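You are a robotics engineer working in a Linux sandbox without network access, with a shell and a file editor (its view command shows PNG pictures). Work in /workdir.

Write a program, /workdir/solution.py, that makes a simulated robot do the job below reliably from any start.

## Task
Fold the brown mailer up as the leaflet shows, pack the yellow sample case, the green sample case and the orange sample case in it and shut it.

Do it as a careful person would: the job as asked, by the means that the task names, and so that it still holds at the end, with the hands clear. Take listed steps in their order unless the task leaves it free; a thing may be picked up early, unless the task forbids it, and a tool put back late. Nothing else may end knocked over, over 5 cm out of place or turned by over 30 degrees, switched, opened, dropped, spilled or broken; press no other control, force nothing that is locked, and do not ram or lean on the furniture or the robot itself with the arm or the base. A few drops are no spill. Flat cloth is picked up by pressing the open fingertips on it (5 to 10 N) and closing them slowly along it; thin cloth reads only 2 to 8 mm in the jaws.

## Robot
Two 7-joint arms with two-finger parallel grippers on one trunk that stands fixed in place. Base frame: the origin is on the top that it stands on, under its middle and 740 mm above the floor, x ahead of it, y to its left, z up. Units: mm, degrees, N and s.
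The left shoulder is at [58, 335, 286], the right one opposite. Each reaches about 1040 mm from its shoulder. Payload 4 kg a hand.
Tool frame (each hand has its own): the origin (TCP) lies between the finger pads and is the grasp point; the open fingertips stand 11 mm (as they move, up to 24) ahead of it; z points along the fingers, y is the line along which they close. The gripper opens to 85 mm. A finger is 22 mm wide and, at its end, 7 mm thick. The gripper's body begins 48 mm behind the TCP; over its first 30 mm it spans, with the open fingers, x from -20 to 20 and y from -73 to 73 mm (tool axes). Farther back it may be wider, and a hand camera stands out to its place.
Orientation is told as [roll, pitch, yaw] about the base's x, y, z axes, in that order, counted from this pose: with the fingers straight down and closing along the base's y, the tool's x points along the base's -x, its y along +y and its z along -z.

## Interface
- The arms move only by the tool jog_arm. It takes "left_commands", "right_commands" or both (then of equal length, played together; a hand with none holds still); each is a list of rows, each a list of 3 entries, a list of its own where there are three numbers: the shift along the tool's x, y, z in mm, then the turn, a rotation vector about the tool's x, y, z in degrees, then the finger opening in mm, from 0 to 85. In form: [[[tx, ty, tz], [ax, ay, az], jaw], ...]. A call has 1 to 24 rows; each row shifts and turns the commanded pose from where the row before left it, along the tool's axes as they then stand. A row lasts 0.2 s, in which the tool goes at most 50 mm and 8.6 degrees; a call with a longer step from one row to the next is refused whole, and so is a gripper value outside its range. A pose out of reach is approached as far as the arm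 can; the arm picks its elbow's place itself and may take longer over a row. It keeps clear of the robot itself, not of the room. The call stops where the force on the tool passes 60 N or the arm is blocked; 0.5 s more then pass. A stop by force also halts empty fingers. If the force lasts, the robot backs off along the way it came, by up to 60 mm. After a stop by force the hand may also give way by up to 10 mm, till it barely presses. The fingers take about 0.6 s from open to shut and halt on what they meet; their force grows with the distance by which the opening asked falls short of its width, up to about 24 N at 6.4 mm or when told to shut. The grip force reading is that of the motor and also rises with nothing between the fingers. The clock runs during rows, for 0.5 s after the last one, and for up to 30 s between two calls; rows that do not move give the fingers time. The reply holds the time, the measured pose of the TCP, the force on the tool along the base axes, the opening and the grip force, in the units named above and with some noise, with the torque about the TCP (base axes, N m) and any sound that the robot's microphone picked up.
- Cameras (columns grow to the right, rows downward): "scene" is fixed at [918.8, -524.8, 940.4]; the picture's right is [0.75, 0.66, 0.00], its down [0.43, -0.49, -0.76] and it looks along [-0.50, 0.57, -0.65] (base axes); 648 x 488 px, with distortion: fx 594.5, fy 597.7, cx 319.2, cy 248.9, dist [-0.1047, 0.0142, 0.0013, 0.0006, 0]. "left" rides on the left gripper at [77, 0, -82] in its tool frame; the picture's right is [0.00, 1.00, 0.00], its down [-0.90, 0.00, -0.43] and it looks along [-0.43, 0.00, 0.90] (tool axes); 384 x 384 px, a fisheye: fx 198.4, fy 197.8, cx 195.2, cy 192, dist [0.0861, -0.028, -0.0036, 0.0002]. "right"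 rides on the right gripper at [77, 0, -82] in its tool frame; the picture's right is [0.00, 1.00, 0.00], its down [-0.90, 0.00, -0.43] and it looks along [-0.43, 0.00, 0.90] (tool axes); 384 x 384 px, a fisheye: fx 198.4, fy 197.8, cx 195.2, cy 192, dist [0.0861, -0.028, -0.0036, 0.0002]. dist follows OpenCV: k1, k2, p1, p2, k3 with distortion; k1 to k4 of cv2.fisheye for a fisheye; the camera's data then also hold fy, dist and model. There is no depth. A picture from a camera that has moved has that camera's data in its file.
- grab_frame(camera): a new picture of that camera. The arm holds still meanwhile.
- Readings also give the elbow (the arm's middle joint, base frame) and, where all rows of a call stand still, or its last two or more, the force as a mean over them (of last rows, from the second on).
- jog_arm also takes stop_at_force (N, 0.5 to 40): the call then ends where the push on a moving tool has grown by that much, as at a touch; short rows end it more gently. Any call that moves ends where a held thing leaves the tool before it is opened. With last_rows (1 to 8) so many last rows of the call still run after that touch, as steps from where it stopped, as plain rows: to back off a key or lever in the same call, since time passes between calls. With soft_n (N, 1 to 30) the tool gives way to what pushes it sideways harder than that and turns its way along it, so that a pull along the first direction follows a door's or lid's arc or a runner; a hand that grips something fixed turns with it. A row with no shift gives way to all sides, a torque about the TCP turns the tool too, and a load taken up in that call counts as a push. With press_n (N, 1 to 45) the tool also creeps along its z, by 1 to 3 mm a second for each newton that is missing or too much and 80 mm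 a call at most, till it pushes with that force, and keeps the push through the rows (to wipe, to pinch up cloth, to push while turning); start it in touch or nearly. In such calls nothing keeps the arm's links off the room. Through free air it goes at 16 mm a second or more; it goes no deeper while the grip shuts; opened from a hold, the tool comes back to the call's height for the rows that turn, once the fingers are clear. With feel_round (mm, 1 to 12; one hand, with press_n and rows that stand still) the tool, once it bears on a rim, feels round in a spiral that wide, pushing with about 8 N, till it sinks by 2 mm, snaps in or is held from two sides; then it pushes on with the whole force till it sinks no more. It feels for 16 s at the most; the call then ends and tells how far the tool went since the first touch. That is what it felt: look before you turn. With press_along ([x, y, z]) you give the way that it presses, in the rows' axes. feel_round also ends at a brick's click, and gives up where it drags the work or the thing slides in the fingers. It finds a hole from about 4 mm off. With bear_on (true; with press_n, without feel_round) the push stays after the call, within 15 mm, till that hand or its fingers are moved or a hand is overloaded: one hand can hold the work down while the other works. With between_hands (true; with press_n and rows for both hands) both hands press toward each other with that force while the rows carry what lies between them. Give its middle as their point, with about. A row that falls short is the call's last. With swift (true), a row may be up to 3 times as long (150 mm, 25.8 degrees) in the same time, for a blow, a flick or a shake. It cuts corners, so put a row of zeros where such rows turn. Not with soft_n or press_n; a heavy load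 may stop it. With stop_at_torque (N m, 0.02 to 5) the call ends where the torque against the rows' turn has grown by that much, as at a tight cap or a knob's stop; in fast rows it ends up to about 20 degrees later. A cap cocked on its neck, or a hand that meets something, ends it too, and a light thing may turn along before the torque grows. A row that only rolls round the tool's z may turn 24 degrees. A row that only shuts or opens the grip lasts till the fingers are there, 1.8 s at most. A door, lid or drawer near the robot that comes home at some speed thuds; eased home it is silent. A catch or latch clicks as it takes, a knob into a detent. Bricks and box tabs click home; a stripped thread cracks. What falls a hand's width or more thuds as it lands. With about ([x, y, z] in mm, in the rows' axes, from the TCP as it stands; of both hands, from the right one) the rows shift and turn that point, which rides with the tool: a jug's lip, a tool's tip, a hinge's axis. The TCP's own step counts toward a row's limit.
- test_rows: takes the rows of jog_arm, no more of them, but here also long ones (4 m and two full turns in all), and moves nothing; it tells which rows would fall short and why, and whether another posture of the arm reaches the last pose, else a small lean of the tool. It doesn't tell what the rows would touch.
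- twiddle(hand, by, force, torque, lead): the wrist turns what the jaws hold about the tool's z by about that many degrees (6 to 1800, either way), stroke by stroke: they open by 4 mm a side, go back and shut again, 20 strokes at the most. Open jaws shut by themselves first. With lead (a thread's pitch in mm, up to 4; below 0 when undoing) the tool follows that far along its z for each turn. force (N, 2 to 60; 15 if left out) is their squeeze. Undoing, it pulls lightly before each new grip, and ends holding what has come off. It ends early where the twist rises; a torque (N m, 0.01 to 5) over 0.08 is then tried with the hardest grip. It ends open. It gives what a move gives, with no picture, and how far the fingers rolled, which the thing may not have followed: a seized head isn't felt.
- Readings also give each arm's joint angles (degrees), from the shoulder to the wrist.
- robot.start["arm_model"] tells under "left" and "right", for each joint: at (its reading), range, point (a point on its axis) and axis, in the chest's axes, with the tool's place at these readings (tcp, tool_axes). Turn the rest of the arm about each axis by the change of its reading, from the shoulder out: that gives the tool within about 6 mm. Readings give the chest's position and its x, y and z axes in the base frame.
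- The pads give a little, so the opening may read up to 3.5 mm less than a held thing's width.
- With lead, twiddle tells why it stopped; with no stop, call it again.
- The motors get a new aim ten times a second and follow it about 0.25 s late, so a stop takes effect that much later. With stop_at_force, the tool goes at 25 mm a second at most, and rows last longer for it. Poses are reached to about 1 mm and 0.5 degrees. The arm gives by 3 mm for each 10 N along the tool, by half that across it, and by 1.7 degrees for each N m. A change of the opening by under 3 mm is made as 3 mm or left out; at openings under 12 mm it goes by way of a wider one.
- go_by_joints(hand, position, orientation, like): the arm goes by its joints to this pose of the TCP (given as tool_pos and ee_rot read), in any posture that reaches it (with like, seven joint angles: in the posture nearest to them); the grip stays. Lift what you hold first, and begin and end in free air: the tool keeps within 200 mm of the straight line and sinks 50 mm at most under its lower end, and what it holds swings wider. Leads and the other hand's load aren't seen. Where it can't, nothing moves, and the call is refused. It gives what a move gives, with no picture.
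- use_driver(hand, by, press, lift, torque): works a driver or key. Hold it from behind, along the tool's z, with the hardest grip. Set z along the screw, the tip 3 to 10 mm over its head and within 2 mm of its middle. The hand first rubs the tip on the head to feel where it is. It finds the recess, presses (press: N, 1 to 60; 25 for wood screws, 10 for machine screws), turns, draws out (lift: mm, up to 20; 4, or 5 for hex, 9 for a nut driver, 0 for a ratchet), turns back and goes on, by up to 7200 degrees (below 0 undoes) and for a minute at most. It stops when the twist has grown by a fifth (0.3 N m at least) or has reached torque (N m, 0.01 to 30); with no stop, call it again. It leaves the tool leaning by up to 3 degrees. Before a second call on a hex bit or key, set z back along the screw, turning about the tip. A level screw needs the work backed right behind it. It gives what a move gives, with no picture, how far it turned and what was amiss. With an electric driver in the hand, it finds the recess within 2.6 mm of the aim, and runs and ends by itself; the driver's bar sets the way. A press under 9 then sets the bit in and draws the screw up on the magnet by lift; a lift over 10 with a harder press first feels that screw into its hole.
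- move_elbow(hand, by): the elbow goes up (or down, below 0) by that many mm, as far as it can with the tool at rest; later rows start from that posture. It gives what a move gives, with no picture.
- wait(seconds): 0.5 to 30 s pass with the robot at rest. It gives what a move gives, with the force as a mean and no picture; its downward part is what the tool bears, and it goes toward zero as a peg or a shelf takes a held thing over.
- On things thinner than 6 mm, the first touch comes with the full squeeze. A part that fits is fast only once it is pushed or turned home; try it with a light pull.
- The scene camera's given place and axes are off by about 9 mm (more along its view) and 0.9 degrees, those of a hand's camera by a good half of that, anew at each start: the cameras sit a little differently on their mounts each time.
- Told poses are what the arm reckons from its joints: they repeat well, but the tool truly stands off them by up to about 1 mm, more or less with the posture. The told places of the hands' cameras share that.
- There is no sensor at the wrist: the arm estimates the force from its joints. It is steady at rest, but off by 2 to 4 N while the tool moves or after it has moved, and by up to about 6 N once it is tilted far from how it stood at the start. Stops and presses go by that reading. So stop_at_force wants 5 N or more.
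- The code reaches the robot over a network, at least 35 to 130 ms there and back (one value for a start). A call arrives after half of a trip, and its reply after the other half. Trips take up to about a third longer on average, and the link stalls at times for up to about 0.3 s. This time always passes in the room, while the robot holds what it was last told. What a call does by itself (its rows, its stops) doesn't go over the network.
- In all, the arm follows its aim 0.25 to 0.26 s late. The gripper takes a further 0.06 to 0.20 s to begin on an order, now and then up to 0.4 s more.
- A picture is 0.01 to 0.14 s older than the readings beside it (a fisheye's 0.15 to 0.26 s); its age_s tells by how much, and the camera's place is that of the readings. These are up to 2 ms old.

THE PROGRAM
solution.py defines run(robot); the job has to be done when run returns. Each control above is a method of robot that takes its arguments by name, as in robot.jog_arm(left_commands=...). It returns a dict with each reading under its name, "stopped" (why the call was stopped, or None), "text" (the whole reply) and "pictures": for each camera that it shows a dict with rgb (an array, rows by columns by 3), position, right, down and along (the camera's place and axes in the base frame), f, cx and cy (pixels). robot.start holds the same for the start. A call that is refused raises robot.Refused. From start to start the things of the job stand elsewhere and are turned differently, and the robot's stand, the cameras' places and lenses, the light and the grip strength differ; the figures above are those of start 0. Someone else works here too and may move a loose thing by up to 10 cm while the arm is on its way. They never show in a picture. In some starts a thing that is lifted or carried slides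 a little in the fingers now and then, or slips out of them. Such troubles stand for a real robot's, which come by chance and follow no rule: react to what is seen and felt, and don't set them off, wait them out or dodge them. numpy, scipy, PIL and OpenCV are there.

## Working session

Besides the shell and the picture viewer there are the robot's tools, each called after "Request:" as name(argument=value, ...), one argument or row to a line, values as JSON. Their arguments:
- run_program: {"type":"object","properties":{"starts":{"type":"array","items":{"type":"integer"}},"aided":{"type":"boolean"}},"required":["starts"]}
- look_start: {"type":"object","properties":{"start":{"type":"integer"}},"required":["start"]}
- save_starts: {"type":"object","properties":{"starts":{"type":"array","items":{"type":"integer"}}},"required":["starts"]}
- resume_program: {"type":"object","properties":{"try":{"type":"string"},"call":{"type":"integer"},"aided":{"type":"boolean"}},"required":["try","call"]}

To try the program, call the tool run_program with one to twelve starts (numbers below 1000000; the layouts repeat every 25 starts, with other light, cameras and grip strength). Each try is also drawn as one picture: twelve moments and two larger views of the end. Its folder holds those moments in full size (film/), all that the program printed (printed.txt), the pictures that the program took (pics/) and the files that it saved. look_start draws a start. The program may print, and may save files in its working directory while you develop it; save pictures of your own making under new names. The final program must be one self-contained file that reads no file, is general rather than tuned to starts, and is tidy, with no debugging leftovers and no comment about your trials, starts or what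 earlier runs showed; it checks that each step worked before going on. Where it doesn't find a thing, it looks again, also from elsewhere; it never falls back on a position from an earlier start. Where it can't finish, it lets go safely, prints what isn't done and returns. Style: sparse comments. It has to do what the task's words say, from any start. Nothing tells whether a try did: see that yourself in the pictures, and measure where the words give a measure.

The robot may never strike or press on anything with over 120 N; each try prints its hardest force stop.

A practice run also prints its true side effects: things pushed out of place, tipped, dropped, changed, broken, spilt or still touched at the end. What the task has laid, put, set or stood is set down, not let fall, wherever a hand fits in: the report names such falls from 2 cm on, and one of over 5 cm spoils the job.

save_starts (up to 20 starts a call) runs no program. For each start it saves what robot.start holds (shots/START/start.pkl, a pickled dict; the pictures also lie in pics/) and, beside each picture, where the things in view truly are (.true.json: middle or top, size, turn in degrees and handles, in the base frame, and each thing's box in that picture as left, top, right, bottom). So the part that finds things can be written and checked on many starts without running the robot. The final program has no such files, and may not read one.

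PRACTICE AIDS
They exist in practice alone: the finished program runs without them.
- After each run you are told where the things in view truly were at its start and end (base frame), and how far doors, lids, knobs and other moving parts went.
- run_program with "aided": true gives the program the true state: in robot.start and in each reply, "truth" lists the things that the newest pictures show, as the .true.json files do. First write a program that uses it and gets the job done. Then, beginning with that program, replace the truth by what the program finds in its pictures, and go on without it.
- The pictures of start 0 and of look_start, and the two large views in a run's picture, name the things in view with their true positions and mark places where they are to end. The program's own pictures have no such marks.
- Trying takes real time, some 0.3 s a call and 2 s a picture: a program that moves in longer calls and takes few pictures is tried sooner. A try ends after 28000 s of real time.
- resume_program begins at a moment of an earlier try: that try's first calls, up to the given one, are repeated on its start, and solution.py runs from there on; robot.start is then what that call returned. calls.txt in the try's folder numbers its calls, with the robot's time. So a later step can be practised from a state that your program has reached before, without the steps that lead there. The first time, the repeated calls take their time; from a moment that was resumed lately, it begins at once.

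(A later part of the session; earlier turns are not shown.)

Request:
run_program(
  starts=[134,46,71,96],
  aided=true,
)

```text
start 134: the program ran to its end; ended at 926 s after 454 calls; force stops 0; side effects: none; picture: runs/071_start134/film.png
truly, at the start (base frame, mm): brown mailer middle [192.0, 161.0, 2.0], turned 56.0 degrees; yellow sample case middle [270.0, -182.0, 9.0], turned 123.0 degrees; brown mailer inside top [189.0, 163.0, 3.0], turned 56.0 degrees; green sample case middle [109.0, -219.0, 9.0], turned -23.0 degrees; orange sample case middle [198.0, 424.0, 9.0], turned -14.0 degrees; brown mailer front wall middle [263.0, 114.0, 2.0], turned to 0.0 degrees (shut 90.0, open 0.0); brown mailer right inner wall middle [302.0, 327.0, 2.0], turned to 0.0 degrees (shut 90.0, open 0.0); brown mailer left front ear middle [196.0, 15.0, 2.0], turned to -0.0 degrees (shut 90.0, open 0.0); brown mailer right front ear middle [328.0, 213.0, 2.0], turned to -0.0 degrees (shut 90.0, open 0.0); brown mailer right wall top middle [283.0, 298.0, 2.0], turned to 0.0 degrees (shut 90.0, open 0.0); brown mailer right outer wall middle [264.0, 269.0, 2.0], turned to -0.0 degrees (shut 90.0, open 0.0); brown mailer left outer wall middle [120.0, 53.0, 2.0], turned to -0.0 degrees (shut 90.0, open 0.0); brown mailer right back ear middle [188.0, 306.0, 2.0], turned to 0.0 degrees (shut 90.0, open 0.0); brown mailer left wall top middle [101.0, 23.0, 2.0], turned to 0.0 degrees (shut 90.0, open 0.0); brown mailer left inner wall middle [82.0, -5.0, 2.0], turned to 0.0 degrees (shut 90.0, open 0.0); brown mailer back wall middle [121.0, 208.0, 2.0], turned to -0.0 degrees (shut 90.0, open 0.0)
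truly, at the end (base frame, mm): brown mailer left wall top middle [338.0, -8.0, 65.0], turned to 80.8 degrees (shut 90.0, open 0.0); brown mailer right wall top middle [328.0, 182.0, 65.0], turned to 83.5 degrees (shut 90.0, open 0.0); brown mailer left outer wall middle [338.0, -11.0, 33.0], turned to 89.6 degrees (shut 90.0, open 0.0); brown mailer right outer wall middle [328.0, 186.0, 33.0], turned to 89.6 degrees (shut 90.0, open 0.0); brown mailer left lid wing middle [336.0, 1.0, 39.0], turned to 91.5 degrees (shut 90.0, open 0.0); brown mailer right lid wing middle [328.0, 173.0, 39.0], turned to 93.2 degrees (shut 90.0, open 0.0); brown mailer left inner wall middle [338.0, -4.0, 35.0], turned to 98.5 degrees (shut 90.0, open 0.0); brown mailer right inner wall middle [328.0, 178.0, 34.0], turned to 95.8 degrees (shut 90.0, open 0.0); brown mailer lid middle [333.0, 87.0, 62.0], turned to 91.3 degrees (shut 90.0, open 0.0); brown mailer back wall middle [280.0, 84.0, 33.0], turned to 91.2 degrees (shut 90.0, open 0.0); red cord reel middle [260.0, -325.0, 15.0], turned 90.0 degrees; brown mailer front wall middle [387.0, 90.0, 33.0], turned to 89.2 degrees (shut 90.0, open 0.0); rod knob middle [150.0, -330.0, 11.0], turned -90.0 degrees; blue cord reel middle [230.0, -425.0, 15.0], turned 90.0 degrees; yellow cord reel middle [110.0, -420.0, 15.0], turned 90.0 degrees
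truly, parts that move: brown mailer front wall turns from 90 (shut) to 0 (open) degrees: 0 at the start, 0 to 142.2 on the way, 89.2 at the end; brown mailer right inner wall turns from 90 (shut) to 0 (open) degrees: 0 at the start, 0 to 109.3 on the way, 95.8 at the end; brown mailer left front ear turns from 90 (shut) to 0 (open) degrees: -0 at the start, -15.2 to 157.2 on the way, 89.5 at the end; brown mailer right front ear turns from 90 (shut) to 0 (open) degrees: -0 at the start, -15.2 to 157.7 on the way, 89.5 at the end; brown mailer right wall top turns from 90 (shut) to 0 (open) degrees: 0 at the start, 0 to 98.6 on the way, 83.5 at the end; brown mailer right outer wall turns from 90 (shut) to 0 (open) degrees: -0 at the start, -0 to 90.1 on the way, 89.6 at the end; brown mailer left outer wall turns from 90 (shut) to 0 (open) degrees: -0 at the start, -0 to 90.4 on the way, 89.6 at the end; brown mailer right back ear turns from 90 (shut) to 0 (open) degrees: 0 at the start, -63.7 to 162.3 on the way, 89.5 at the end
The mailer is folded, packed and shut.

start 46: the program ran to its end; ended at 9 s after 5 calls; force stops 0; side effects: none; picture: runs/071_start46/film.png
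truly, at the start (base frame, mm): brown mailer middle [124.0, 181.0, 2.0], turned -131.0 degrees; yellow sample case middle [218.0, 453.0, 9.0], turned -129.0 degrees; brown mailer inside top [127.0, 178.0, 3.0], turned -131.0 degrees; green sample case middle [404.0, 270.0, 9.0], turned -157.0 degrees; orange sample case middle [40.0, -111.0, 9.0], turned -82.0 degrees; blue cord reel middle [421.0, 534.0, 15.0], turned -135.0 degrees; leaflet middle [329.0, -143.0, 133.0], turned -136.0 degrees; cord comb middle [481.0, 714.0, 15.0], turned -132.0 degrees; dispenser base middle [590.0, 606.0, 31.0], turned -135.0 degrees; yellow cord reel middle [502.0, 445.0, 15.0], turned -135.0 degrees; red cord reel middle [329.0, 484.0, 15.0], turned -135.0 degrees; brown mailer tuck flap middle [311.0, 16.0, 2.0], turned to -0.0 degrees (shut 90.0, open 0.0); rod knob middle [410.0, 410.0, 11.0], turned 45.0 degrees; brown mailer lid middle [251.0, 69.0, 2.0], turned to 0.0 degrees (shut 90.0, open 0.0); brown mailer left lid wing middle [324.0, 152.0, 2.0], turned to 0.0 degrees (shut 90.0, open 0.0); brown mailer right lid wing middle [179.0, -14.0, 2.0], turned to 0.0 degrees (shut 90.0, open 0.0)
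truly, at the end (base frame, mm): brown mailer middle [124.0, 181.0, 2.0], turned -131.0 degrees; yellow sample case middle [218.0, 453.0, 9.0], turned -129.0 degrees; brown mailer inside top [127.0, 178.0, 3.0], turned -131.0 degrees; green sample case middle [404.0, 270.0, 9.0], turned -157.0 degrees; orange sample case middle [40.0, -111.0, 9.0], turned -82.0 degrees; leaflet middle [329.0, -143.0, 133.0], turned -136.0 degrees; brown mailer left inner wall middle [255.0, 330.0, 2.0], turned to -0.0 degrees (shut 90.0, open 0.0); brown mailer left wall top middle [233.0, 305.0, 2.0], turned to -0.0 degrees (shut 90.0, open 0.0); brown mailer left back ear middle [265.0, 215.0, 2.0], turned to 0.0 degrees (shut 90.0, open 0.0); brown mailer tuck flap middle [311.0, 16.0, 2.0], turned to -0.0 degrees (shut 90.0, open 0.0); brown mailer left outer wall middle [210.0, 278.0, 2.0], turned to -0.0 degrees (shut 90.0, open 0.0); brown mailer right lid wing middle [179.0, -14.0, 2.0], turned to 0.0 degrees (shut 90.0, open 0.0); brown mailer lid middle [251.0, 69.0, 2.0], turned to 0.0 degrees (shut 90.0, open 0.0); brown mailer left lid wing middle [324.0, 152.0, 2.0], turned to 0.0 degrees (shut 90.0, open 0.0); rod knob middle [410.0, 410.0, 11.0], turned 45.0 degrees; brown mailer left front ear middle [139.0, 326.0, 2.0], turned to -0.0 degrees (shut 90.0, open 0.0)
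truly, parts that move: brown mailer tuck flap turns from 90 (shut) to 0 (open) degrees: -0 at the start, -0 to -0 on the way, -0 at the end; brown mailer lid turns from 90 (shut) to 0 (open) degrees: 0 at the start, 0 to 0 on the way, 0 at the end; brown mailer left lid wing turns from 90 (shut) to 0 (open) degrees: 0 at the start, 0 to 0 on the way, 0 at the end; brown mailer right lid wing turns from 90 (shut) to 0 (open) degrees: 0 at the start, 0 to 0 on the way, 0 at the end; brown mailer left inner wall turns from 90 (shut) to 0 (open) degrees: -0 at the start, -0 to -0 on the way, -0 at the end; brown mailer left wall top turns from 90 (shut) to 0 (open) degrees: -0 at the start, -0 to -0 on the way, -0 at the end; brown mailer left back ear turns from 90 (shut) to 0 (open) degrees: 0 at the start, 0 to 0 on the way, 0 at the end; brown mailer left outer wall turns from 90 (shut) to 0 (open) degrees: -0 at the start, -0 to -0 on the way, -0 at the end
Could not look the table over: the blank's front does not face a table edge that the arms can work at. Not done: look the table over; move cases out of the way; slide the blank to the table's edge; loosen the back crease; fold the front wall; fold the back wall; fold the left ears; fold the right ears; square the back wall; lock the right side wall; lock the left side wall; pack the yellow case; pack the green case; pack the orange case; close the cases up; fold the right wing; fold the left wing; bend the flap; tuck the flap in; press the lid shut

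start 71: the program ran to its end; ended at 8 s after 5 calls; force stops 0; side effects: none; picture: runs/071_start71/film.png
truly, at the start (base frame, mm): brown mailer middle [124.0, 181.0, 2.0], turned -131.0 degrees; yellow sample case middle [218.0, 453.0, 9.0], turned -129.0 degrees; brown mailer inside top [127.0, 178.0, 3.0], turned -131.0 degrees; green sample case middle [404.0, 270.0, 9.0], turned -157.0 degrees; orange sample case middle [40.0, -111.0, 9.0], turned -82.0 degrees; rod knob middle [410.0, 410.0, 11.0], turned 45.0 degrees; red cord reel middle [329.0, 484.0, 15.0], turned -135.0 degrees; yellow cord reel middle [502.0, 445.0, 15.0], turned -135.0 degrees; blue cord reel middle [421.0, 534.0, 15.0], turned -135.0 degrees; leaflet middle [329.0, -143.0, 133.0], turned -136.0 degrees; brown mailer left inner wall middle [255.0, 330.0, 2.0], turned to -0.0 degrees (shut 90.0, open 0.0); brown mailer tuck flap middle [311.0, 16.0, 2.0], turned to -0.0 degrees (shut 90.0, open 0.0); brown mailer left lid wing middle [324.0, 152.0, 2.0], turned to 0.0 degrees (shut 90.0, open 0.0); brown mailer left wall top middle [233.0, 305.0, 2.0], turned to -0.0 degrees (shut 90.0, open 0.0); brown mailer lid middle [251.0, 69.0, 2.0], turned to 0.0 degrees (shut 90.0, open 0.0); brown mailer left outer wall middle [210.0, 278.0, 2.0], turned to -0.0 degrees (shut 90.0, open 0.0)
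truly, at the end (base frame, mm): brown mailer middle [124.0, 181.0, 2.0], turned -131.0 degrees; yellow sample case middle [218.0, 453.0, 9.0], turned -129.0 degrees; brown mailer inside top [127.0, 178.0, 3.0], turned -131.0 degrees; green sample case middle [404.0, 270.0, 9.0], turned -157.0 degrees; orange sample case middle [40.0, -111.0, 9.0], turned -82.0 degrees; leaflet middle [329.0, -143.0, 133.0], turned -136.0 degrees; brown mailer left inner wall middle [255.0, 330.0, 2.0], turned to -0.0 degrees (shut 90.0, open 0.0); brown mailer left wall top middle [233.0, 305.0, 2.0], turned to -0.0 degrees (shut 90.0, open 0.0); brown mailer left back ear middle [265.0, 215.0, 2.0], turned to 0.0 degrees (shut 90.0, open 0.0); brown mailer left outer wall middle [210.0, 278.0, 2.0], turned to -0.0 degrees (shut 90.0, open 0.0); brown mailer tuck flap middle [311.0, 16.0, 2.0], turned to -0.0 degrees (shut 90.0, open 0.0); brown mailer right lid wing middle [179.0, -14.0, 2.0], turned to 0.0 degrees (shut 90.0, open 0.0); brown mailer left lid wing middle [324.0, 152.0, 2.0], turned to 0.0 degrees (shut 90.0, open 0.0); brown mailer lid middle [251.0, 69.0, 2.0], turned to 0.0 degrees (shut 90.0, open 0.0); rod knob middle [410.0, 410.0, 11.0], turned 45.0 degrees; brown mailer left front ear middle [139.0, 326.0, 2.0], turned to -0.0 degrees (shut 90.0, open 0.0)
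truly, parts that move: brown mailer left inner wall turns from 90 (shut) to 0 (open) degrees: -0 at the start, -0 to -0 on the way, -0 at the end; brown mailer tuck flap turns from 90 (shut) to 0 (open) degrees: -0 at the start, -0 to -0 on the way, -0 at the end; brown mailer left lid wing turns from 90 (shut) to 0 (open) degrees: 0 at the start, 0 to 0 on the way, 0 at the end; brown mailer left wall top turns from 90 (shut) to 0 (open) degrees: -0 at the start, -0 to -0 on the way, -0 at the end; brown mailer lid turns from 90 (shut) to 0 (open) degrees: 0 at the start, 0 to 0 on the way, 0 at the end; brown mailer left outer wall turns from 90 (shut) to 0 (open) degrees: -0 at the start, -0 to -0 on the way, -0 at the end; brown mailer left back ear turns from 90 (shut) to 0 (open) degrees: 0 at the start, 0 to 0 on the way, 0 at the end; brown mailer right lid wing turns from 90 (shut) to 0 (open) degrees: 0 at the start, 0 to 0 on the way, 0 at the end
Could not look the table over: the blank's front does not face a table edge that the arms can work at. Not done: look the table over; move cases out of the way; slide the blank to the table's edge; loosen the back crease; fold the front wall; fold the back wall; fold the left ears; fold the right ears; square the back wall; lock the right side wall; lock the left side wall; pack the yellow case; pack the green case; pack the orange case; close the cases up; fold the right wing; fold the left wing; bend the flap; tuck the flap in; press the lid shut

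start 96: the program ran to its end; ended at 9 s after 5 calls; force stops 0; side effects: none; picture: runs/071_start96/film.png
truly, at the start (base frame, mm): brown mailer middle [124.0, 181.0, 2.0], turned -131.0 degrees; yellow sample case middle [218.0, 453.0, 9.0], turned -129.0 degrees; brown mailer inside top [127.0, 178.0, 3.0], turned -131.0 degrees; green sample case middle [404.0, 270.0, 9.0], turned -157.0 degrees; orange sample case middle [40.0, -111.0, 9.0], turned -82.0 degrees; leaflet middle [329.0, -143.0, 133.0], turned -136.0 degrees; brown mailer tuck flap middle [311.0, 16.0, 2.0], turned to -0.0 degrees (shut 90.0, open 0.0); brown mailer left lid wing middle [324.0, 152.0, 2.0], turned to 0.0 degrees (shut 90.0, open 0.0); blue cord reel middle [421.0, 534.0, 15.0], turned -135.0 degrees; brown mailer lid middle [251.0, 69.0, 2.0], turned to 0.0 degrees (shut 90.0, open 0.0); red cord reel middle [329.0, 484.0, 15.0], turned -135.0 degrees; rod knob middle [410.0, 410.0, 11.0], turned 45.0 degrees; yellow cord reel middle [502.0, 445.0, 15.0], turned -135.0 degrees; brown mailer left back ear middle [265.0, 215.0, 2.0], turned to 0.0 degrees (shut 90.0, open 0.0); brown mailer back wall middle [188.0, 124.0, 2.0], turned to 0.0 degrees (shut 90.0, open 0.0); brown mailer right lid wing middle [179.0, -14.0, 2.0], turned to 0.0 degrees (shut 90.0, open 0.0)
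truly, at the end (base frame, mm): brown mailer middle [124.0, 181.0, 2.0], turned -131.0 degrees; yellow sample case middle [218.0, 453.0, 9.0], turned -129.0 degrees; brown mailer inside top [127.0, 178.0, 3.0], turned -131.0 degrees; green sample case middle [404.0, 270.0, 9.0], turned -157.0 degrees; orange sample case middle [40.0, -111.0, 9.0], turned -82.0 degrees; leaflet middle [329.0, -143.0, 133.0], turned -136.0 degrees; brown mailer left inner wall middle [255.0, 330.0, 2.0], turned to -0.0 degrees (shut 90.0, open 0.0); brown mailer left wall top middle [233.0, 305.0, 2.0], turned to -0.0 degrees (shut 90.0, open 0.0); brown mailer left back ear middle [265.0, 215.0, 2.0], turned to 0.0 degrees (shut 90.0, open 0.0); brown mailer tuck flap middle [311.0, 16.0, 2.0], turned to -0.0 degrees (shut 90.0, open 0.0); brown mailer left outer wall middle [210.0, 278.0, 2.0], turned to -0.0 degrees (shut 90.0, open 0.0); brown mailer right lid wing middle [179.0, -14.0, 2.0], turned to 0.0 degrees (shut 90.0, open 0.0); brown mailer left lid wing middle [324.0, 152.0, 2.0], turned to 0.0 degrees (shut 90.0, open 0.0); brown mailer lid middle [251.0, 69.0, 2.0], turned to 0.0 degrees (shut 90.0, open 0.0); rod knob middle [410.0, 410.0, 11.0], turned 45.0 degrees; brown mailer left front ear middle [139.0, 326.0, 2.0], turned to -0.0 degrees (shut 90.0, open 0.0)
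truly, parts that move: brown mailer tuck flap turns from 90 (shut) to 0 (open) degrees: -0 at the start, -0 to -0 on the way, -0 at the end; brown mailer left lid wing turns from 90 (shut) to 0 (open) degrees: 0 at the start, 0 to 0 on the way, 0 at the end; brown mailer lid turns from 90 (shut) to 0 (open) degrees: 0 at the start, 0 to 0 on the way, 0 at the end; brown mailer left back ear turns from 90 (shut) to 0 (open) degrees: 0 at the start, 0 to 0 on the way, 0 at the end; brown mailer back wall turns from 90 (shut) to 0 (open) degrees: 0 at the start, 0 to 0 on the way, 0 at the end; brown mailer right lid wing turns from 90 (shut) to 0 (open) degrees: 0 at the start, 0 to 0 on the way, 0 at the end; brown mailer left inner wall turns from 90 (shut) to 0 (open) degrees: -0 at the start, -0 to -0 on the way, -0 at the end; brown mailer left wall top turns from 90 (shut) to 0 (open) degrees: -0 at the start, -0 to -0 on the way, -0 at the end
Could not look the table over: the blank's front does not face a table edge that the arms can work at. Not done: look the table over; move cases out of the way; slide the blank to the table's edge; loosen the back crease; fold the front wall; fold the back wall; fold the left ears; fold the right ears; square the back wall; lock the right side wall; lock the left side wall; pack the yellow case; pack the green case; pack the orange case; close the cases up; fold the right wing; fold the left wing; bend the flap; tuck the flap in; press the lid shut
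```

Request:
run_program(
  starts=[138,139,140,141,142,143,144,145,146,147,148,149],
)

```text
start 138: the program ran to its end; ended at 62 s after 29 calls; force stops 0; side effects: none; picture: runs/072_start138/film.png
truly, at the start (base frame, mm): brown mailer middle [194.0, 11.0, 2.0], turned 102.0 degrees; yellow sample case middle [323.0, -291.0, 9.0], turned 141.0 degrees; brown mailer inside top [190.0, 11.0, 3.0], turned 102.0 degrees; green sample case middle [181.0, -290.0, 9.0], turned -118.0 degrees; orange sample case middle [326.0, 311.0, 9.0], turned -48.0 degrees; brown mailer left front ear middle [301.0, -87.0, 2.0], turned to -0.0 degrees (shut 90.0, open 0.0); brown mailer left inner wall middle [236.0, -183.0, 2.0], turned to 0.0 degrees (shut 90.0, open 0.0); red cord reel middle [260.0, -425.0, 15.0], turned 90.0 degrees; brown mailer left wall top middle [229.0, -150.0, 2.0], turned to 0.0 degrees (shut 90.0, open 0.0); brown mailer left outer wall middle [221.0, -116.0, 2.0], turned to -0.0 degrees (shut 90.0, open 0.0); brown mailer front wall middle [277.0, 30.0, 2.0], turned to 0.0 degrees (shut 90.0, open 0.0); brown mailer right front ear middle [250.0, 145.0, 2.0], turned to -0.0 degrees (shut 90.0, open 0.0)
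truly, at the end (base frame, mm): brown mailer middle [194.0, 11.0, 2.0], turned 102.0 degrees; yellow sample case middle [323.0, -291.0, 9.0], turned 141.0 degrees; brown mailer inside top [190.0, 11.0, 3.0], turned 102.0 degrees; green sample case middle [181.0, -290.0, 9.0], turned -118.0 degrees; orange sample case middle [326.0, 311.0, 9.0], turned -48.0 degrees; brown mailer left inner wall middle [236.0, -183.0, 2.0], turned to 0.0 degrees (shut 90.0, open 0.0); brown mailer left wall top middle [229.0, -150.0, 2.0], turned to 0.0 degrees (shut 90.0, open 0.0); brown mailer left outer wall middle [221.0, -116.0, 2.0], turned to -0.0 degrees (shut 90.0, open 0.0); brown mailer left back ear middle [137.0, -122.0, 2.0], turned to 0.0 degrees (shut 90.0, open 0.0); brown mailer left lid wing middle [51.0, -132.0, 2.0], turned to 0.0 degrees (shut 90.0, open 0.0); red cord reel middle [260.0, -425.0, 15.0], turned 90.0 degrees; rod knob middle [150.0, -430.0, 11.0], turned -90.0 degrees; brown mailer left front ear middle [301.0, -87.0, 2.0], turned to -0.0 degrees (shut 90.0, open 0.0); brown mailer right inner wall middle [151.0, 206.0, 2.0], turned to 0.0 degrees (shut 90.0, open 0.0); brown mailer right wall top middle [158.0, 173.0, 2.0], turned to 0.0 degrees (shut 90.0, open 0.0); brown mailer back wall middle [110.0, -7.0, 2.0], turned to -0.0 degrees (shut 90.0, open 0.0)
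truly, parts that move: brown mailer left front ear turns from 90 (shut) to 0 (open) degrees: -0 at the start, -0 to -0 on the way, -0 at the end; brown mailer left inner wall turns from 90 (shut) to 0 (open) degrees: 0 at the start, 0 to 0 on the way, 0 at the end; brown mailer left wall top turns from 90 (shut) to 0 (open) degrees: 0 at the start, 0 to 0 on the way, 0 at the end; brown mailer left outer wall turns from 90 (shut) to 0 (open) degrees: -0 at the start, -0 to -0 on the way, -0 at the end; brown mailer front wall turns from 90 (shut) to 0 (open) degrees: 0 at the start, 0 to 0 on the way, 0 at the end; brown mailer right front ear turns from 90 (shut) to 0 (open) degrees: -0 at the start, -0 to -0 on the way, -0 at the end; brown mailer right inner wall turns from 90 (shut) to 0 (open) degrees: 0 at the start, 0 to 0 on the way, 0 at the end; brown mailer left back ear turns from 90 (shut) to 0 (open) degrees: 0 at the start, 0 to 0 on the way, 0 at the end
Could not look the table over: the orange case is not to be seen. Not done: look the table over; move cases out of the way; slide the blank to the table's edge; loosen the back crease; fold the front wall; fold the back wall; fold the left ears; fold the right ears; square the back wall; lock the right side wall; lock the left side wall; pack the yellow case; pack the green case; pack the orange case; close the cases up; fold the right wing; fold the left wing; bend the flap; tuck the flap in; press the lid shut

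start 139: the program ran to its end; ended at 922 s after 410 calls; force stops 0; side effects: none; picture: runs/072_start139/film.png
truly, at the start (base frame, mm): brown mailer middle [248.0, 141.0, 2.0], turned 62.0 degrees; yellow sample case middle [43.0, -202.0, 9.0], turned -82.0 degrees; brown mailer inside top [244.0, 142.0, 3.0], turned 62.0 degrees; green sample case middle [335.0, -124.0, 9.0], turned 111.0 degrees; orange sample case middle [221.0, 451.0, 9.0], turned 124.0 degrees; brown mailer front wall middle [323.0, 101.0, 2.0], turned to 0.0 degrees (shut 90.0, open 0.0); brown mailer left front ear middle [266.0, -4.0, 2.0], turned to -0.0 degrees (shut 90.0, open 0.0); brown mailer left outer wall middle [187.0, 26.0, 2.0], turned to -0.0 degrees (shut 90.0, open 0.0); brown mailer right front ear middle [378.0, 206.0, 2.0], turned to -0.0 degrees (shut 90.0, open 0.0); brown mailer left wall top middle [170.0, -5.0, 2.0], turned to 0.0 degrees (shut 90.0, open 0.0); brown mailer left inner wall middle [154.0, -35.0, 2.0], turned to 0.0 degrees (shut 90.0, open 0.0); brown mailer right outer wall middle [308.0, 255.0, 2.0], turned to -0.0 degrees (shut 90.0, open 0.0); brown mailer back wall middle [172.0, 181.0, 2.0], turned to -0.0 degrees (shut 90.0, open 0.0); brown mailer left back ear middle [118.0, 75.0, 2.0], turned to 0.0 degrees (shut 90.0, open 0.0); brown mailer right wall top middle [325.0, 286.0, 2.0], turned to 0.0 degrees (shut 90.0, open 0.0); brown mailer right inner wall middle [341.0, 316.0, 2.0], turned to 0.0 degrees (shut 90.0, open 0.0)
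truly, at the end (base frame, mm): brown mailer right wall top middle [346.0, 188.0, 65.0], turned to 86.2 degrees (shut 90.0, open 0.0); brown mailer left wall top middle [339.0, -2.0, 65.0], turned to 83.8 degrees (shut 90.0, open 0.0); brown mailer right outer wall middle [346.0, 191.0, 33.0], turned to 89.6 degrees (shut 90.0, open 0.0); brown mailer left outer wall middle [338.0, -6.0, 33.0], turned to 89.6 degrees (shut 90.0, open 0.0); brown mailer left lid wing middle [338.0, 6.0, 39.0], turned to 90.9 degrees (shut 90.0, open 0.0); brown mailer right lid wing middle [345.0, 178.0, 39.0], turned to 94.0 degrees (shut 90.0, open 0.0); brown mailer left inner wall middle [339.0, 2.0, 34.0], turned to 95.5 degrees (shut 90.0, open 0.0); brown mailer right inner wall middle [346.0, 184.0, 34.0], turned to 93.1 degrees (shut 90.0, open 0.0); brown mailer lid middle [342.0, 93.0, 62.0], turned to 91.4 degrees (shut 90.0, open 0.0); brown mailer back wall middle [289.0, 95.0, 33.0], turned to 91.2 degrees (shut 90.0, open 0.0); red cord reel middle [260.0, -325.0, 15.0], turned 90.0 degrees; brown mailer tuck flap middle [394.0, 91.0, 32.0], turned to 88.2 degrees (shut 90.0, open 0.0); brown mailer front wall middle [397.0, 91.0, 33.0], turned to 89.2 degrees (shut 90.0, open 0.0); rod knob middle [150.0, -330.0, 11.0], turned -90.0 degrees; blue cord reel middle [230.0, -425.0, 15.0], turned 90.0 degrees; yellow cord reel middle [110.0, -420.0, 15.0], turned 90.0 degrees
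truly, parts that move: brown mailer front wall turns from 90 (shut) to 0 (open) degrees: 0 at the start, 0 to 140.6 on the way, 89.2 at the end; brown mailer left front ear turns from 90 (shut) to 0 (open) degrees: -0 at the start, -11.8 to 157.9 on the way, 89.5 at the end; brown mailer left outer wall turns from 90 (shut) to 0 (open) degrees: -0 at the start, -0 to 90.4 on the way, 89.6 at the end; brown mailer right front ear turns from 90 (shut) to 0 (open) degrees: -0 at the start, -11.8 to 156.4 on the way, 89.5 at the end; brown mailer left wall top turns from 90 (shut) to 0 (open) degrees: 0 at the start, -0.4 to 98.2 on the way, 83.8 at the end; brown mailer left inner wall turns from 90 (shut) to 0 (open) degrees: 0 at the start, 0 to 109.1 on the way, 95.5 at the end; brown mailer right outer wall turns from 90 (shut) to 0 (open) degrees: -0 at the start, -0 to 90.3 on the way, 89.6 at the end; brown mailer back wall turns from 90 (shut) to 0 (open) degrees: -0 at the start, -0 to 158.5 on the way, 91.2 at the end
The mailer is folded, packed and shut.

start 140: the program ran to its end; ended at 890 s after 437 calls; force stops 0; side effects: none; picture: runs/072_start140/film.png
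truly, at the start (base frame, mm): brown mailer middle [222.0, 9.0, 2.0], turned 64.0 degrees; yellow sample case middle [282.0, -253.0, 9.0], turned -178.0 degrees; brown mailer inside top [218.0, 11.0, 3.0], turned 64.0 degrees; green sample case middle [17.0, -118.0, 9.0], turned -20.0 degrees; orange sample case middle [240.0, 292.0, 9.0], turned -107.0 degrees; brown mailer right inner wall middle [309.0, 188.0, 2.0], turned to 0.0 degrees (shut 90.0, open 0.0); brown mailer right front ear middle [349.0, 79.0, 2.0], turned to -0.0 degrees (shut 90.0, open 0.0); brown mailer right wall top middle [294.0, 157.0, 2.0], turned to 0.0 degrees (shut 90.0, open 0.0); brown mailer right outer wall middle [279.0, 126.0, 2.0], turned to -0.0 degrees (shut 90.0, open 0.0); red cord reel middle [260.0, -425.0, 15.0], turned 90.0 degrees; brown mailer right back ear middle [198.0, 153.0, 2.0], turned to 0.0 degrees (shut 90.0, open 0.0); brown mailer left front ear middle [245.0, -134.0, 2.0], turned to -0.0 degrees (shut 90.0, open 0.0); brown mailer front wall middle [298.0, -28.0, 2.0], turned to 0.0 degrees (shut 90.0, open 0.0); brown mailer back wall middle [145.0, 47.0, 2.0], turned to -0.0 degrees (shut 90.0, open 0.0); brown mailer right lid wing middle [117.0, 183.0, 2.0], turned to 0.0 degrees (shut 90.0, open 0.0); blue cord reel middle [230.0, -525.0, 15.0], turned 90.0 degrees
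truly, at the end (base frame, mm): brown mailer right wall top middle [329.0, 185.0, 65.0], turned to 84.6 degrees (shut 90.0, open 0.0); brown mailer left wall top middle [329.0, -5.0, 65.0], turned to 82.6 degrees (shut 90.0, open 0.0); brown mailer right outer wall middle [329.0, 188.0, 33.0], turned to 89.6 degrees (shut 90.0, open 0.0); brown mailer right lid wing middle [328.0, 175.0, 39.0], turned to 93.9 degrees (shut 90.0, open 0.0); brown mailer left outer wall middle [329.0, -9.0, 33.0], turned to 89.6 degrees (shut 90.0, open 0.0); brown mailer left lid wing middle [328.0, 4.0, 39.0], turned to 92.9 degrees (shut 90.0, open 0.0); brown mailer right inner wall middle [329.0, 181.0, 34.0], turned to 94.7 degrees (shut 90.0, open 0.0); brown mailer left inner wall middle [329.0, -2.0, 34.0], turned to 96.7 degrees (shut 90.0, open 0.0); brown mailer lid middle [329.0, 90.0, 62.0], turned to 91.4 degrees (shut 90.0, open 0.0); brown mailer back wall middle [276.0, 90.0, 33.0], turned to 91.2 degrees (shut 90.0, open 0.0); brown mailer front wall middle [384.0, 90.0, 33.0], turned to 89.2 degrees (shut 90.0, open 0.0); red cord reel middle [260.0, -425.0, 15.0], turned 90.0 degrees; rod knob middle [150.0, -430.0, 11.0], turned -90.0 degrees
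truly, parts that move: brown mailer right inner wall turns from 90 (shut) to 0 (open) degrees: 0 at the start, 0 to 108.4 on the way, 94.7 at the end; brown mailer right front ear turns from 90 (shut) to 0 (open) degrees: -0 at the start, -16.3 to 157.2 on the way, 89.5 at the end; brown mailer right wall top turns from 90 (shut) to 0 (open) degrees: 0 at the start, 0 to 98.3 on the way, 84.6 at the end; brown mailer right outer wall turns from 90 (shut) to 0 (open) degrees: -0 at the start, -0.1 to 90 on the way, 89.6 at the end; brown mailer right back ear turns from 90 (shut) to 0 (open) degrees: 0 at the start, -60.2 to 160.5 on the way, 89.5 at the end; brown mailer left front ear turns from 90 (shut) to 0 (open) degrees: -0 at the start, -16.3 to 158.1 on the way, 89.5 at the end; brown mailer front wall turns from 90 (shut) to 0 (open) degrees: 0 at the start, 0 to 142.4 on the way, 89.2 at the end; brown mailer back wall turns from 90 (shut) to 0 (open) degrees: -0 at the start, -0 to 157.4 on the way, 91.2 at the end
The mailer is folded, packed and shut.

start 141: the program ran to its end; ended at 801 s after 378 calls; force stops 0; side effects: none; picture: runs/072_start141/film.png
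truly, at the start (base frame, mm): brown mailer middle [212.0, 74.0, 2.0], turned 62.0 degrees; yellow sample case middle [255.0, -215.0, 9.0], turned -144.0 degrees; brown mailer inside top [208.0, 76.0, 3.0], turned 62.0 degrees; green sample case middle [106.0, -217.0, 9.0], turned 77.0 degrees; orange sample case middle [209.0, 365.0, 9.0], turned 147.0 degrees; brown mailer left front ear middle [229.0, -71.0, 2.0], turned to -0.0 degrees (shut 90.0, open 0.0); brown mailer right inner wall middle [307.0, 249.0, 2.0], turned to 0.0 degrees (shut 90.0, open 0.0); brown mailer right front ear middle [342.0, 138.0, 2.0], turned to -0.0 degrees (shut 90.0, open 0.0); brown mailer front wall middle [287.0, 33.0, 2.0], turned to 0.0 degrees (shut 90.0, open 0.0); brown mailer right wall top middle [291.0, 219.0, 2.0], turned to 0.0 degrees (shut 90.0, open 0.0); brown mailer right outer wall middle [274.0, 188.0, 2.0], turned to -0.0 degrees (shut 90.0, open 0.0); brown mailer left outer wall middle [150.0, -41.0, 2.0], turned to -0.0 degrees (shut 90.0, open 0.0); brown mailer left wall top middle [133.0, -71.0, 2.0], turned to 0.0 degrees (shut 90.0, open 0.0); brown mailer right back ear middle [195.0, 218.0, 2.0], turned to 0.0 degrees (shut 90.0, open 0.0); brown mailer left inner wall middle [117.0, -101.0, 2.0], turned to 0.0 degrees (shut 90.0, open 0.0); red cord reel middle [260.0, -425.0, 15.0], turned 90.0 degrees
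truly, at the end (base frame, mm): brown mailer right wall top middle [332.0, 182.0, 65.0], turned to 82.4 degrees (shut 90.0, open 0.0); brown mailer left wall top middle [337.0, -9.0, 65.0], turned to 81.5 degrees (shut 90.0, open 0.0); brown mailer right outer wall middle [332.0, 185.0, 33.0], turned to 89.6 degrees (shut 90.0, open 0.0); brown mailer left outer wall middle [337.0, -12.0, 33.0], turned to 89.6 degrees (shut 90.0, open 0.0); brown mailer right lid wing middle [331.0, 172.0, 39.0], turned to 93.2 degrees (shut 90.0, open 0.0); brown mailer left lid wing middle [336.0, 1.0, 39.0], turned to 93.5 degrees (shut 90.0, open 0.0); brown mailer right inner wall middle [332.0, 178.0, 34.0], turned to 96.9 degrees (shut 90.0, open 0.0); brown mailer left inner wall middle [337.0, -5.0, 35.0], turned to 97.7 degrees (shut 90.0, open 0.0); brown mailer lid middle [334.0, 87.0, 62.0], turned to 91.4 degrees (shut 90.0, open 0.0); brown mailer back wall middle [281.0, 85.0, 33.0], turned to 91.2 degrees (shut 90.0, open 0.0); brown mailer front wall middle [389.0, 88.0, 33.0], turned to 89.2 degrees (shut 90.0, open 0.0); red cord reel middle [260.0, -425.0, 15.0], turned 90.0 degrees; rod knob middle [150.0, -430.0, 11.0], turned -90.0 degrees
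truly, parts that move: brown mailer left front ear turns from 90 (shut) to 0 (open) degrees: -0 at the start, -12.9 to 157.1 on the way, 89.5 at the end; brown mailer right inner wall turns from 90 (shut) to 0 (open) degrees: 0 at the start, 0 to 108.7 on the way, 96.9 at the end; brown mailer right front ear turns from 90 (shut) to 0 (open) degrees: -0 at the start, -12.9 to 158.6 on the way, 89.5 at the end; brown mailer front wall turns from 90 (shut) to 0 (open) degrees: 0 at the start, 0 to 141.2 on the way, 89.2 at the end; brown mailer right wall top turns from 90 (shut) to 0 (open) degrees: 0 at the start, 0 to 98.4 on the way, 82.4 at the end; brown mailer right outer wall turns from 90 (shut) to 0 (open) degrees: -0 at the start, -0 to 90 on the way, 89.6 at the end; brown mailer left outer wall turns from 90 (shut) to 0 (open) degrees: -0 at the start, -0 to 90.4 on the way, 89.6 at the end; brown mailer left wall top turns from 90 (shut) to 0 (open) degrees: 0 at the start, -0.3 to 98.6 on the way, 81.5 at the end
The mailer is folded, packed and shut.

start 142: the program ran to its end; ended at 827 s after 381 calls; force stops 0; side effects: none; picture: runs/072_start142/film.png
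truly, at the start (base frame, mm): brown mailer middle [231.0, 149.0, 2.0], turned 76.0 degrees; yellow sample case middle [155.0, -253.0, 9.0], turned 94.0 degrees; brown mailer inside top [227.0, 150.0, 3.0], turned 76.0 degrees; green sample case middle [54.0, -159.0, 9.0], turned 21.0 degrees; orange sample case middle [205.0, 449.0, 9.0], turned -3.0 degrees; brown mailer left front ear middle [284.0, 14.0, 2.0], turned to -0.0 degrees (shut 90.0, open 0.0); brown mailer front wall middle [314.0, 129.0, 2.0], turned to 0.0 degrees (shut 90.0, open 0.0); brown mailer left outer wall middle [200.0, 23.0, 2.0], turned to -0.0 degrees (shut 90.0, open 0.0); brown mailer left wall top middle [192.0, -11.0, 2.0], turned to 0.0 degrees (shut 90.0, open 0.0); brown mailer left inner wall middle [184.0, -44.0, 2.0], turned to 0.0 degrees (shut 90.0, open 0.0); brown mailer right front ear middle [341.0, 245.0, 2.0], turned to -0.0 degrees (shut 90.0, open 0.0); brown mailer left back ear middle [121.0, 54.0, 2.0], turned to 0.0 degrees (shut 90.0, open 0.0); brown mailer right inner wall middle [278.0, 343.0, 2.0], turned to 0.0 degrees (shut 90.0, open 0.0); brown mailer back wall middle [148.0, 169.0, 2.0], turned to -0.0 degrees (shut 90.0, open 0.0); brown mailer right wall top middle [270.0, 309.0, 2.0], turned to 0.0 degrees (shut 90.0, open 0.0); brown mailer right outer wall middle [262.0, 276.0, 2.0], turned to -0.0 degrees (shut 90.0, open 0.0)
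truly, at the end (base frame, mm): brown mailer right wall top middle [334.0, 183.0, 65.0], turned to 81.4 degrees (shut 90.0, open 0.0); brown mailer left wall top middle [335.0, -7.0, 65.0], turned to 82.7 degrees (shut 90.0, open 0.0); brown mailer right outer wall middle [334.0, 186.0, 33.0], turned to 89.6 degrees (shut 90.0, open 0.0); brown mailer left outer wall middle [335.0, -11.0, 33.0], turned to 89.6 degrees (shut 90.0, open 0.0); brown mailer right lid wing middle [333.0, 174.0, 39.0], turned to 92.8 degrees (shut 90.0, open 0.0); brown mailer left lid wing middle [334.0, 2.0, 39.0], turned to 92.8 degrees (shut 90.0, open 0.0); brown mailer right inner wall middle [334.0, 179.0, 35.0], turned to 97.9 degrees (shut 90.0, open 0.0); brown mailer left inner wall middle [335.0, -4.0, 34.0], turned to 96.6 degrees (shut 90.0, open 0.0); brown mailer lid middle [334.0, 88.0, 62.0], turned to 91.3 degrees (shut 90.0, open 0.0); brown mailer back wall middle [281.0, 87.0, 33.0], turned to 91.2 degrees (shut 90.0, open 0.0); red cord reel middle [260.0, -325.0, 15.0], turned 90.0 degrees; brown mailer front wall middle [389.0, 88.0, 33.0], turned to 89.2 degrees (shut 90.0, open 0.0); rod knob middle [150.0, -330.0, 11.0], turned -90.0 degrees; blue cord reel middle [230.0, -425.0, 15.0], turned 90.0 degrees; yellow cord reel middle [110.0, -420.0, 15.0], turned 90.0 degrees
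truly, parts that move: brown mailer left front ear turns from 90 (shut) to 0 (open) degrees: -0 at the start, -13.3 to 158.2 on the way, 89.5 at the end; brown mailer front wall turns from 90 (shut) to 0 (open) degrees: 0 at the start, 0 to 141.4 on the way, 89.2 at the end; brown mailer left outer wall turns from 90 (shut) to 0 (open) degrees: -0 at the start, -0 to 90.4 on the way, 89.6 at the end; brown mailer left wall top turns from 90 (shut) to 0 (open) degrees: 0 at the start, -0.4 to 98.7 on the way, 82.7 at the end; brown mailer left inner wall turns from 90 (shut) to 0 (open) degrees: 0 at the start, 0 to 108.3 on the way, 96.6 at the end; brown mailer right front ear turns from 90 (shut) to 0 (open) degrees: -0 at the start, -13.3 to 157.7 on the way, 89.5 at the end; brown mailer left back ear turns from 90 (shut) to 0 (open) degrees: 0 at the start, -65.3 to 156.5 on the way, 89.5 at the end; brown mailer right inner wall turns from 90 (shut) to 0 (open) degrees: 0 at the start, -0.1 to 109.2 on the way, 97.9 at the end
The mailer is folded, packed and shut.

start 143: the program ran to its end; ended at 832 s after 396 calls; force stops 0; side effects: none; picture: runs/072_start143/film.png
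truly, at the start (base frame, mm): brown mailer middle [260.0, 45.0, 2.0], turned 92.0 degrees; yellow sample case middle [319.0, -342.0, 9.0], turned -31.0 degrees; brown mailer inside top [256.0, 45.0, 3.0], turned 92.0 degrees; green sample case middle [45.0, -206.0, 9.0], turned 39.0 degrees; orange sample case middle [326.0, 329.0, 9.0], turned -90.0 degrees; brown mailer right front ear middle [340.0, 167.0, 2.0], turned to -0.0 degrees (shut 90.0, open 0.0); brown mailer front wall middle [345.0, 48.0, 2.0], turned to 0.0 degrees (shut 90.0, open 0.0); brown mailer right outer wall middle [255.0, 175.0, 2.0], turned to -0.0 degrees (shut 90.0, open 0.0); brown mailer right wall top middle [254.0, 209.0, 2.0], turned to 0.0 degrees (shut 90.0, open 0.0); brown mailer left front ear middle [349.0, -71.0, 2.0], turned to -0.0 degrees (shut 90.0, open 0.0); brown mailer right inner wall middle [253.0, 244.0, 2.0], turned to 0.0 degrees (shut 90.0, open 0.0); brown mailer left inner wall middle [268.0, -154.0, 2.0], turned to 0.0 degrees (shut 90.0, open 0.0); brown mailer left wall top middle [267.0, -120.0, 2.0], turned to 0.0 degrees (shut 90.0, open 0.0); brown mailer left outer wall middle [265.0, -85.0, 2.0], turned to -0.0 degrees (shut 90.0, open 0.0); brown mailer right back ear middle [172.0, 160.0, 2.0], turned to 0.0 degrees (shut 90.0, open 0.0); red cord reel middle [260.0, -425.0, 15.0], turned 90.0 degrees
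truly, at the end (base frame, mm): brown mailer right wall top middle [332.0, 185.0, 65.0], turned to 84.2 degrees (shut 90.0, open 0.0); brown mailer left wall top middle [333.0, -5.0, 65.0], turned to 80.8 degrees (shut 90.0, open 0.0); brown mailer right outer wall middle [332.0, 189.0, 33.0], turned to 89.6 degrees (shut 90.0, open 0.0); brown mailer left outer wall middle [333.0, -8.0, 33.0], turned to 89.6 degrees (shut 90.0, open 0.0); brown mailer right lid wing middle [331.0, 176.0, 39.0], turned to 93.2 degrees (shut 90.0, open 0.0); brown mailer left lid wing middle [332.0, 4.0, 39.0], turned to 91.9 degrees (shut 90.0, open 0.0); brown mailer right inner wall middle [332.0, 182.0, 34.0], turned to 95.1 degrees (shut 90.0, open 0.0); brown mailer left inner wall middle [333.0, -1.0, 35.0], turned to 98.5 degrees (shut 90.0, open 0.0); brown mailer lid middle [332.0, 90.0, 62.0], turned to 91.3 degrees (shut 90.0, open 0.0); brown mailer back wall middle [279.0, 90.0, 33.0], turned to 91.2 degrees (shut 90.0, open 0.0); brown mailer front wall middle [387.0, 90.0, 33.0], turned to 89.2 degrees (shut 90.0, open 0.0); red cord reel middle [260.0, -425.0, 15.0], turned 90.0 degrees; rod knob middle [150.0, -430.0, 11.0], turned -90.0 degrees
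truly, parts that move: brown mailer right front ear turns from 90 (shut) to 0 (open) degrees: -0 at the start, -14.1 to 158.2 on the way, 89.5 at the end; brown mailer front wall turns from 90 (shut) to 0 (open) degrees: 0 at the start, 0 to 141.7 on the way, 89.2 at the end; brown mailer right outer wall turns from 90 (shut) to 0 (open) degrees: -0 at the start, -0 to 90.2 on the way, 89.6 at the end; brown mailer right wall top turns from 90 (shut) to 0 (open) degrees: 0 at the start, 0 to 98.4 on the way, 84.2 at the end; brown mailer left front ear turns from 90 (shut) to 0 (open) degrees: -0 at the start, -14.1 to 159.6 on the way, 89.5 at the end; brown mailer right inner wall turns from 90 (shut) to 0 (open) degrees: 0 at the start, -0.1 to 106.9 on the way, 95.1 at the end; brown mailer left inner wall turns from 90 (shut) to 0 (open) degrees: 0 at the start, 0 to 109 on the way, 98.5 at the end; brown mailer left wall top turns from 90 (shut) to 0 (open) degrees: 0 at the start, -0.4 to 98.5 on the way, 80.8 at the end
The mailer is folded, packed and shut.

start 144: the program ran to its end; ended at 820 s after 385 calls; force stops 0; side effects: none; picture: runs/072_start144/film.png
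truly, at the start (base frame, mm): brown mailer middle [190.0, 36.0, 2.0], turned 89.0 degrees; yellow sample case middle [180.0, -294.0, 9.0], turned 15.0 degrees; brown mailer inside top [186.0, 36.0, 3.0], turned 89.0 degrees; green sample case middle [68.0, -193.0, 9.0], turned -164.0 degrees; orange sample case middle [191.0, 365.0, 9.0], turned 26.0 degrees; brown mailer right front ear middle [277.0, 153.0, 2.0], turned to -0.0 degrees (shut 90.0, open 0.0); brown mailer front wall middle [276.0, 34.0, 2.0], turned to 0.0 degrees (shut 90.0, open 0.0); brown mailer right outer wall middle [193.0, 166.0, 2.0], turned to -0.0 degrees (shut 90.0, open 0.0); brown mailer right wall top middle [193.0, 200.0, 2.0], turned to 0.0 degrees (shut 90.0, open 0.0); brown mailer right inner wall middle [194.0, 235.0, 2.0], turned to 0.0 degrees (shut 90.0, open 0.0); brown mailer left front ear middle [272.0, -85.0, 2.0], turned to -0.0 degrees (shut 90.0, open 0.0); brown mailer left inner wall middle [187.0, -163.0, 2.0], turned to 0.0 degrees (shut 90.0, open 0.0); brown mailer right back ear middle [108.0, 156.0, 2.0], turned to 0.0 degrees (shut 90.0, open 0.0); brown mailer left wall top middle [187.0, -129.0, 2.0], turned to 0.0 degrees (shut 90.0, open 0.0); brown mailer left outer wall middle [188.0, -94.0, 2.0], turned to -0.0 degrees (shut 90.0, open 0.0); red cord reel middle [260.0, -425.0, 15.0], turned 90.0 degrees
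truly, at the end (base frame, mm): brown mailer left wall top middle [333.0, -6.0, 65.0], turned to 81.8 degrees (shut 90.0, open 0.0); brown mailer right wall top middle [332.0, 184.0, 65.0], turned to 86.3 degrees (shut 90.0, open 0.0); brown mailer left outer wall middle [333.0, -9.0, 33.0], turned to 89.6 degrees (shut 90.0, open 0.0); brown mailer left lid wing middle [332.0, 3.0, 39.0], turned to 92.2 degrees (shut 90.0, open 0.0); brown mailer right outer wall middle [332.0, 188.0, 33.0], turned to 89.6 degrees (shut 90.0, open 0.0); brown mailer right lid wing middle [331.0, 176.0, 39.0], turned to 91.4 degrees (shut 90.0, open 0.0); brown mailer left inner wall middle [333.0, -2.0, 35.0], turned to 97.5 degrees (shut 90.0, open 0.0); brown mailer right inner wall middle [332.0, 181.0, 34.0], turned to 93.0 degrees (shut 90.0, open 0.0); brown mailer lid middle [332.0, 89.0, 62.0], turned to 91.3 degrees (shut 90.0, open 0.0); brown mailer back wall middle [279.0, 89.0, 33.0], turned to 91.2 degrees (shut 90.0, open 0.0); brown mailer tuck flap middle [384.0, 90.0, 32.0], turned to 88.3 degrees (shut 90.0, open 0.0); brown mailer front wall middle [387.0, 90.0, 33.0], turned to 89.2 degrees (shut 90.0, open 0.0); red cord reel middle [260.0, -425.0, 15.0], turned 90.0 degrees; rod knob middle [150.0, -430.0, 11.0], turned -90.0 degrees
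truly, parts that move: brown mailer right front ear turns from 90 (shut) to 0 (open) degrees: -0 at the start, -16.3 to 158.8 on the way, 89.5 at the end; brown mailer front wall turns from 90 (shut) to 0 (open) degrees: 0 at the start, 0 to 142.4 on the way, 89.2 at the end; brown mailer right outer wall turns from 90 (shut) to 0 (open) degrees: -0 at the start, -0 to 90 on the way, 89.6 at the end; brown mailer right wall top turns from 90 (shut) to 0 (open) degrees: 0 at the start, 0 to 98.3 on the way, 86.3 at the end; brown mailer right inner wall turns from 90 (shut) to 0 (open) degrees: 0 at the start, 0 to 109.3 on the way, 93 at the end; brown mailer left front ear turns from 90 (shut) to 0 (open) degrees: -0 at the start, -16.3 to 158.9 on the way, 89.5 at the end; brown mailer left inner wall turns from 90 (shut) to 0 (open) degrees: 0 at the start, 0 to 108.6 on the way, 97.5 at the end; brown mailer right back ear turns from 90 (shut) to 0 (open) degrees: 0 at the start, -62 to 160.8 on the way, 89.5 at the end
The mailer is folded, packed and shut.

start 145: the program ran to its end; ended at 829 s after 401 calls; force stops 0; side effects: none; picture: runs/072_start145/film.png
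truly, at the start (base frame, mm): brown mailer middle [269.0, 109.0, 2.0], turned 118.0 degrees; yellow sample case middle [148.0, -203.0, 9.0], turned 30.0 degrees; brown mailer inside top [265.0, 107.0, 3.0], turned 118.0 degrees; green sample case middle [255.0, -175.0, 9.0], turned -49.0 degrees; orange sample case middle [236.0, 372.0, 9.0], turned 131.0 degrees; brown mailer left inner wall middle [362.0, -67.0, 2.0], turned to 0.0 degrees (shut 90.0, open 0.0); brown mailer left wall top middle [346.0, -36.0, 2.0], turned to 0.0 degrees (shut 90.0, open 0.0); brown mailer left outer wall middle [330.0, -6.0, 2.0], turned to -0.0 degrees (shut 90.0, open 0.0); brown mailer left back ear middle [250.0, -35.0, 2.0], turned to 0.0 degrees (shut 90.0, open 0.0); brown mailer left front ear middle [399.0, 44.0, 2.0], turned to -0.0 degrees (shut 90.0, open 0.0); brown mailer left lid wing middle [170.0, -68.0, 2.0], turned to 0.0 degrees (shut 90.0, open 0.0); brown mailer back wall middle [193.0, 69.0, 2.0], turned to -0.0 degrees (shut 90.0, open 0.0); brown mailer front wall middle [344.0, 149.0, 2.0], turned to 0.0 degrees (shut 90.0, open 0.0); red cord reel middle [260.0, -325.0, 15.0], turned 90.0 degrees; brown mailer right front ear middle [287.0, 254.0, 2.0], turned to -0.0 degrees (shut 90.0, open 0.0); brown mailer lid middle [119.0, 30.0, 2.0], turned to -0.0 degrees (shut 90.0, open 0.0)
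truly, at the end (base frame, mm): brown mailer left wall top middle [338.0, -8.0, 65.0], turned to 82.1 degrees (shut 90.0, open 0.0); brown mailer right wall top middle [328.0, 182.0, 65.0], turned to 81.9 degrees (shut 90.0, open 0.0); brown mailer left outer wall middle [338.0, -12.0, 33.0], turned to 89.6 degrees (shut 90.0, open 0.0); brown mailer left lid wing middle [336.0, 1.0, 39.0], turned to 93.5 degrees (shut 90.0, open 0.0); brown mailer right outer wall middle [327.0, 185.0, 33.0], turned to 89.6 degrees (shut 90.0, open 0.0); brown mailer right lid wing middle [327.0, 173.0, 39.0], turned to 90.8 degrees (shut 90.0, open 0.0); brown mailer left inner wall middle [338.0, -5.0, 35.0], turned to 97.2 degrees (shut 90.0, open 0.0); brown mailer right inner wall middle [328.0, 178.0, 35.0], turned to 97.4 degrees (shut 90.0, open 0.0); brown mailer lid middle [332.0, 87.0, 62.0], turned to 91.2 degrees (shut 90.0, open 0.0); brown mailer back wall middle [279.0, 84.0, 33.0], turned to 91.2 degrees (shut 90.0, open 0.0); red cord reel middle [260.0, -325.0, 15.0], turned 90.0 degrees; brown mailer front wall middle [387.0, 90.0, 33.0], turned to 89.2 degrees (shut 90.0, open 0.0); rod knob middle [150.0, -330.0, 11.0], turned -90.0 degrees; blue cord reel middle [230.0, -425.0, 15.0], turned 90.0 degrees; yellow cord reel middle [110.0, -420.0, 15.0], turned 90.0 degrees
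truly, parts that move: brown mailer left inner wall turns from 90 (shut) to 0 (open) degrees: 0 at the start, 0 to 109.7 on the way, 97.2 at the end; brown mailer left wall top turns from 90 (shut) to 0 (open) degrees: 0 at the start, -0.4 to 98.7 on the way, 82.1 at the end; brown mailer left outer wall turns from 90 (shut) to 0 (open) degrees: -0 at the start, -0 to 90.4 on the way, 89.6 at the end; brown mailer left back ear turns from 90 (shut) to 0 (open) degrees: 0 at the start, -60.6 to 157.6 on the way, 89.5 at the end; brown mailer left front ear turns from 90 (shut) to 0 (open) degrees: -0 at the start, -16.8 to 159.8 on the way, 89.5 at the end; brown mailer left lid wing turns from 90 (shut) to 0 (open) degrees: 0 at the start, 0 to 161.1 on the way, 93.5 at the end; brown mailer back wall turns from 90 (shut) to 0 (open) degrees: -0 at the start, -0 to 157.4 on the way, 91.2 at the end; brown mailer front wall turns from 90 (shut) to 0 (open) degrees: 0 at the start, 0 to 142.6 on the way, 89.2 at the end
The mailer is folded, packed and shut.

start 146: the program ran to its end; ended at 8 s after 5 calls; force stops 0; side effects: none; picture: runs/072_start146/film.png
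truly, at the start (base frame, mm): brown mailer middle [124.0, 181.0, 2.0], turned -131.0 degrees; yellow sample case middle [218.0, 453.0, 9.0], turned -129.0 degrees; brown mailer inside top [127.0, 178.0, 3.0], turned -131.0 degrees; green sample case middle [404.0, 270.0, 9.0], turned -157.0 degrees; orange sample case middle [40.0, -111.0, 9.0], turned -82.0 degrees; leaflet middle [329.0, -143.0, 133.0], turned -136.0 degrees; brown mailer tuck flap middle [311.0, 16.0, 2.0], turned to -0.0 degrees (shut 90.0, open 0.0); blue cord reel middle [421.0, 534.0, 15.0], turned -135.0 degrees; brown mailer left lid wing middle [324.0, 152.0, 2.0], turned to 0.0 degrees (shut 90.0, open 0.0); brown mailer lid middle [251.0, 69.0, 2.0], turned to 0.0 degrees (shut 90.0, open 0.0); red cord reel middle [329.0, 484.0, 15.0], turned -135.0 degrees; cord comb middle [481.0, 714.0, 15.0], turned -132.0 degrees; yellow cord reel middle [502.0, 445.0, 15.0], turned -135.0 degrees; rod knob middle [410.0, 410.0, 11.0], turned 45.0 degrees; dispenser base middle [590.0, 606.0, 31.0], turned -135.0 degrees; brown mailer right lid wing middle [179.0, -14.0, 2.0], turned to 0.0 degrees (shut 90.0, open 0.0)
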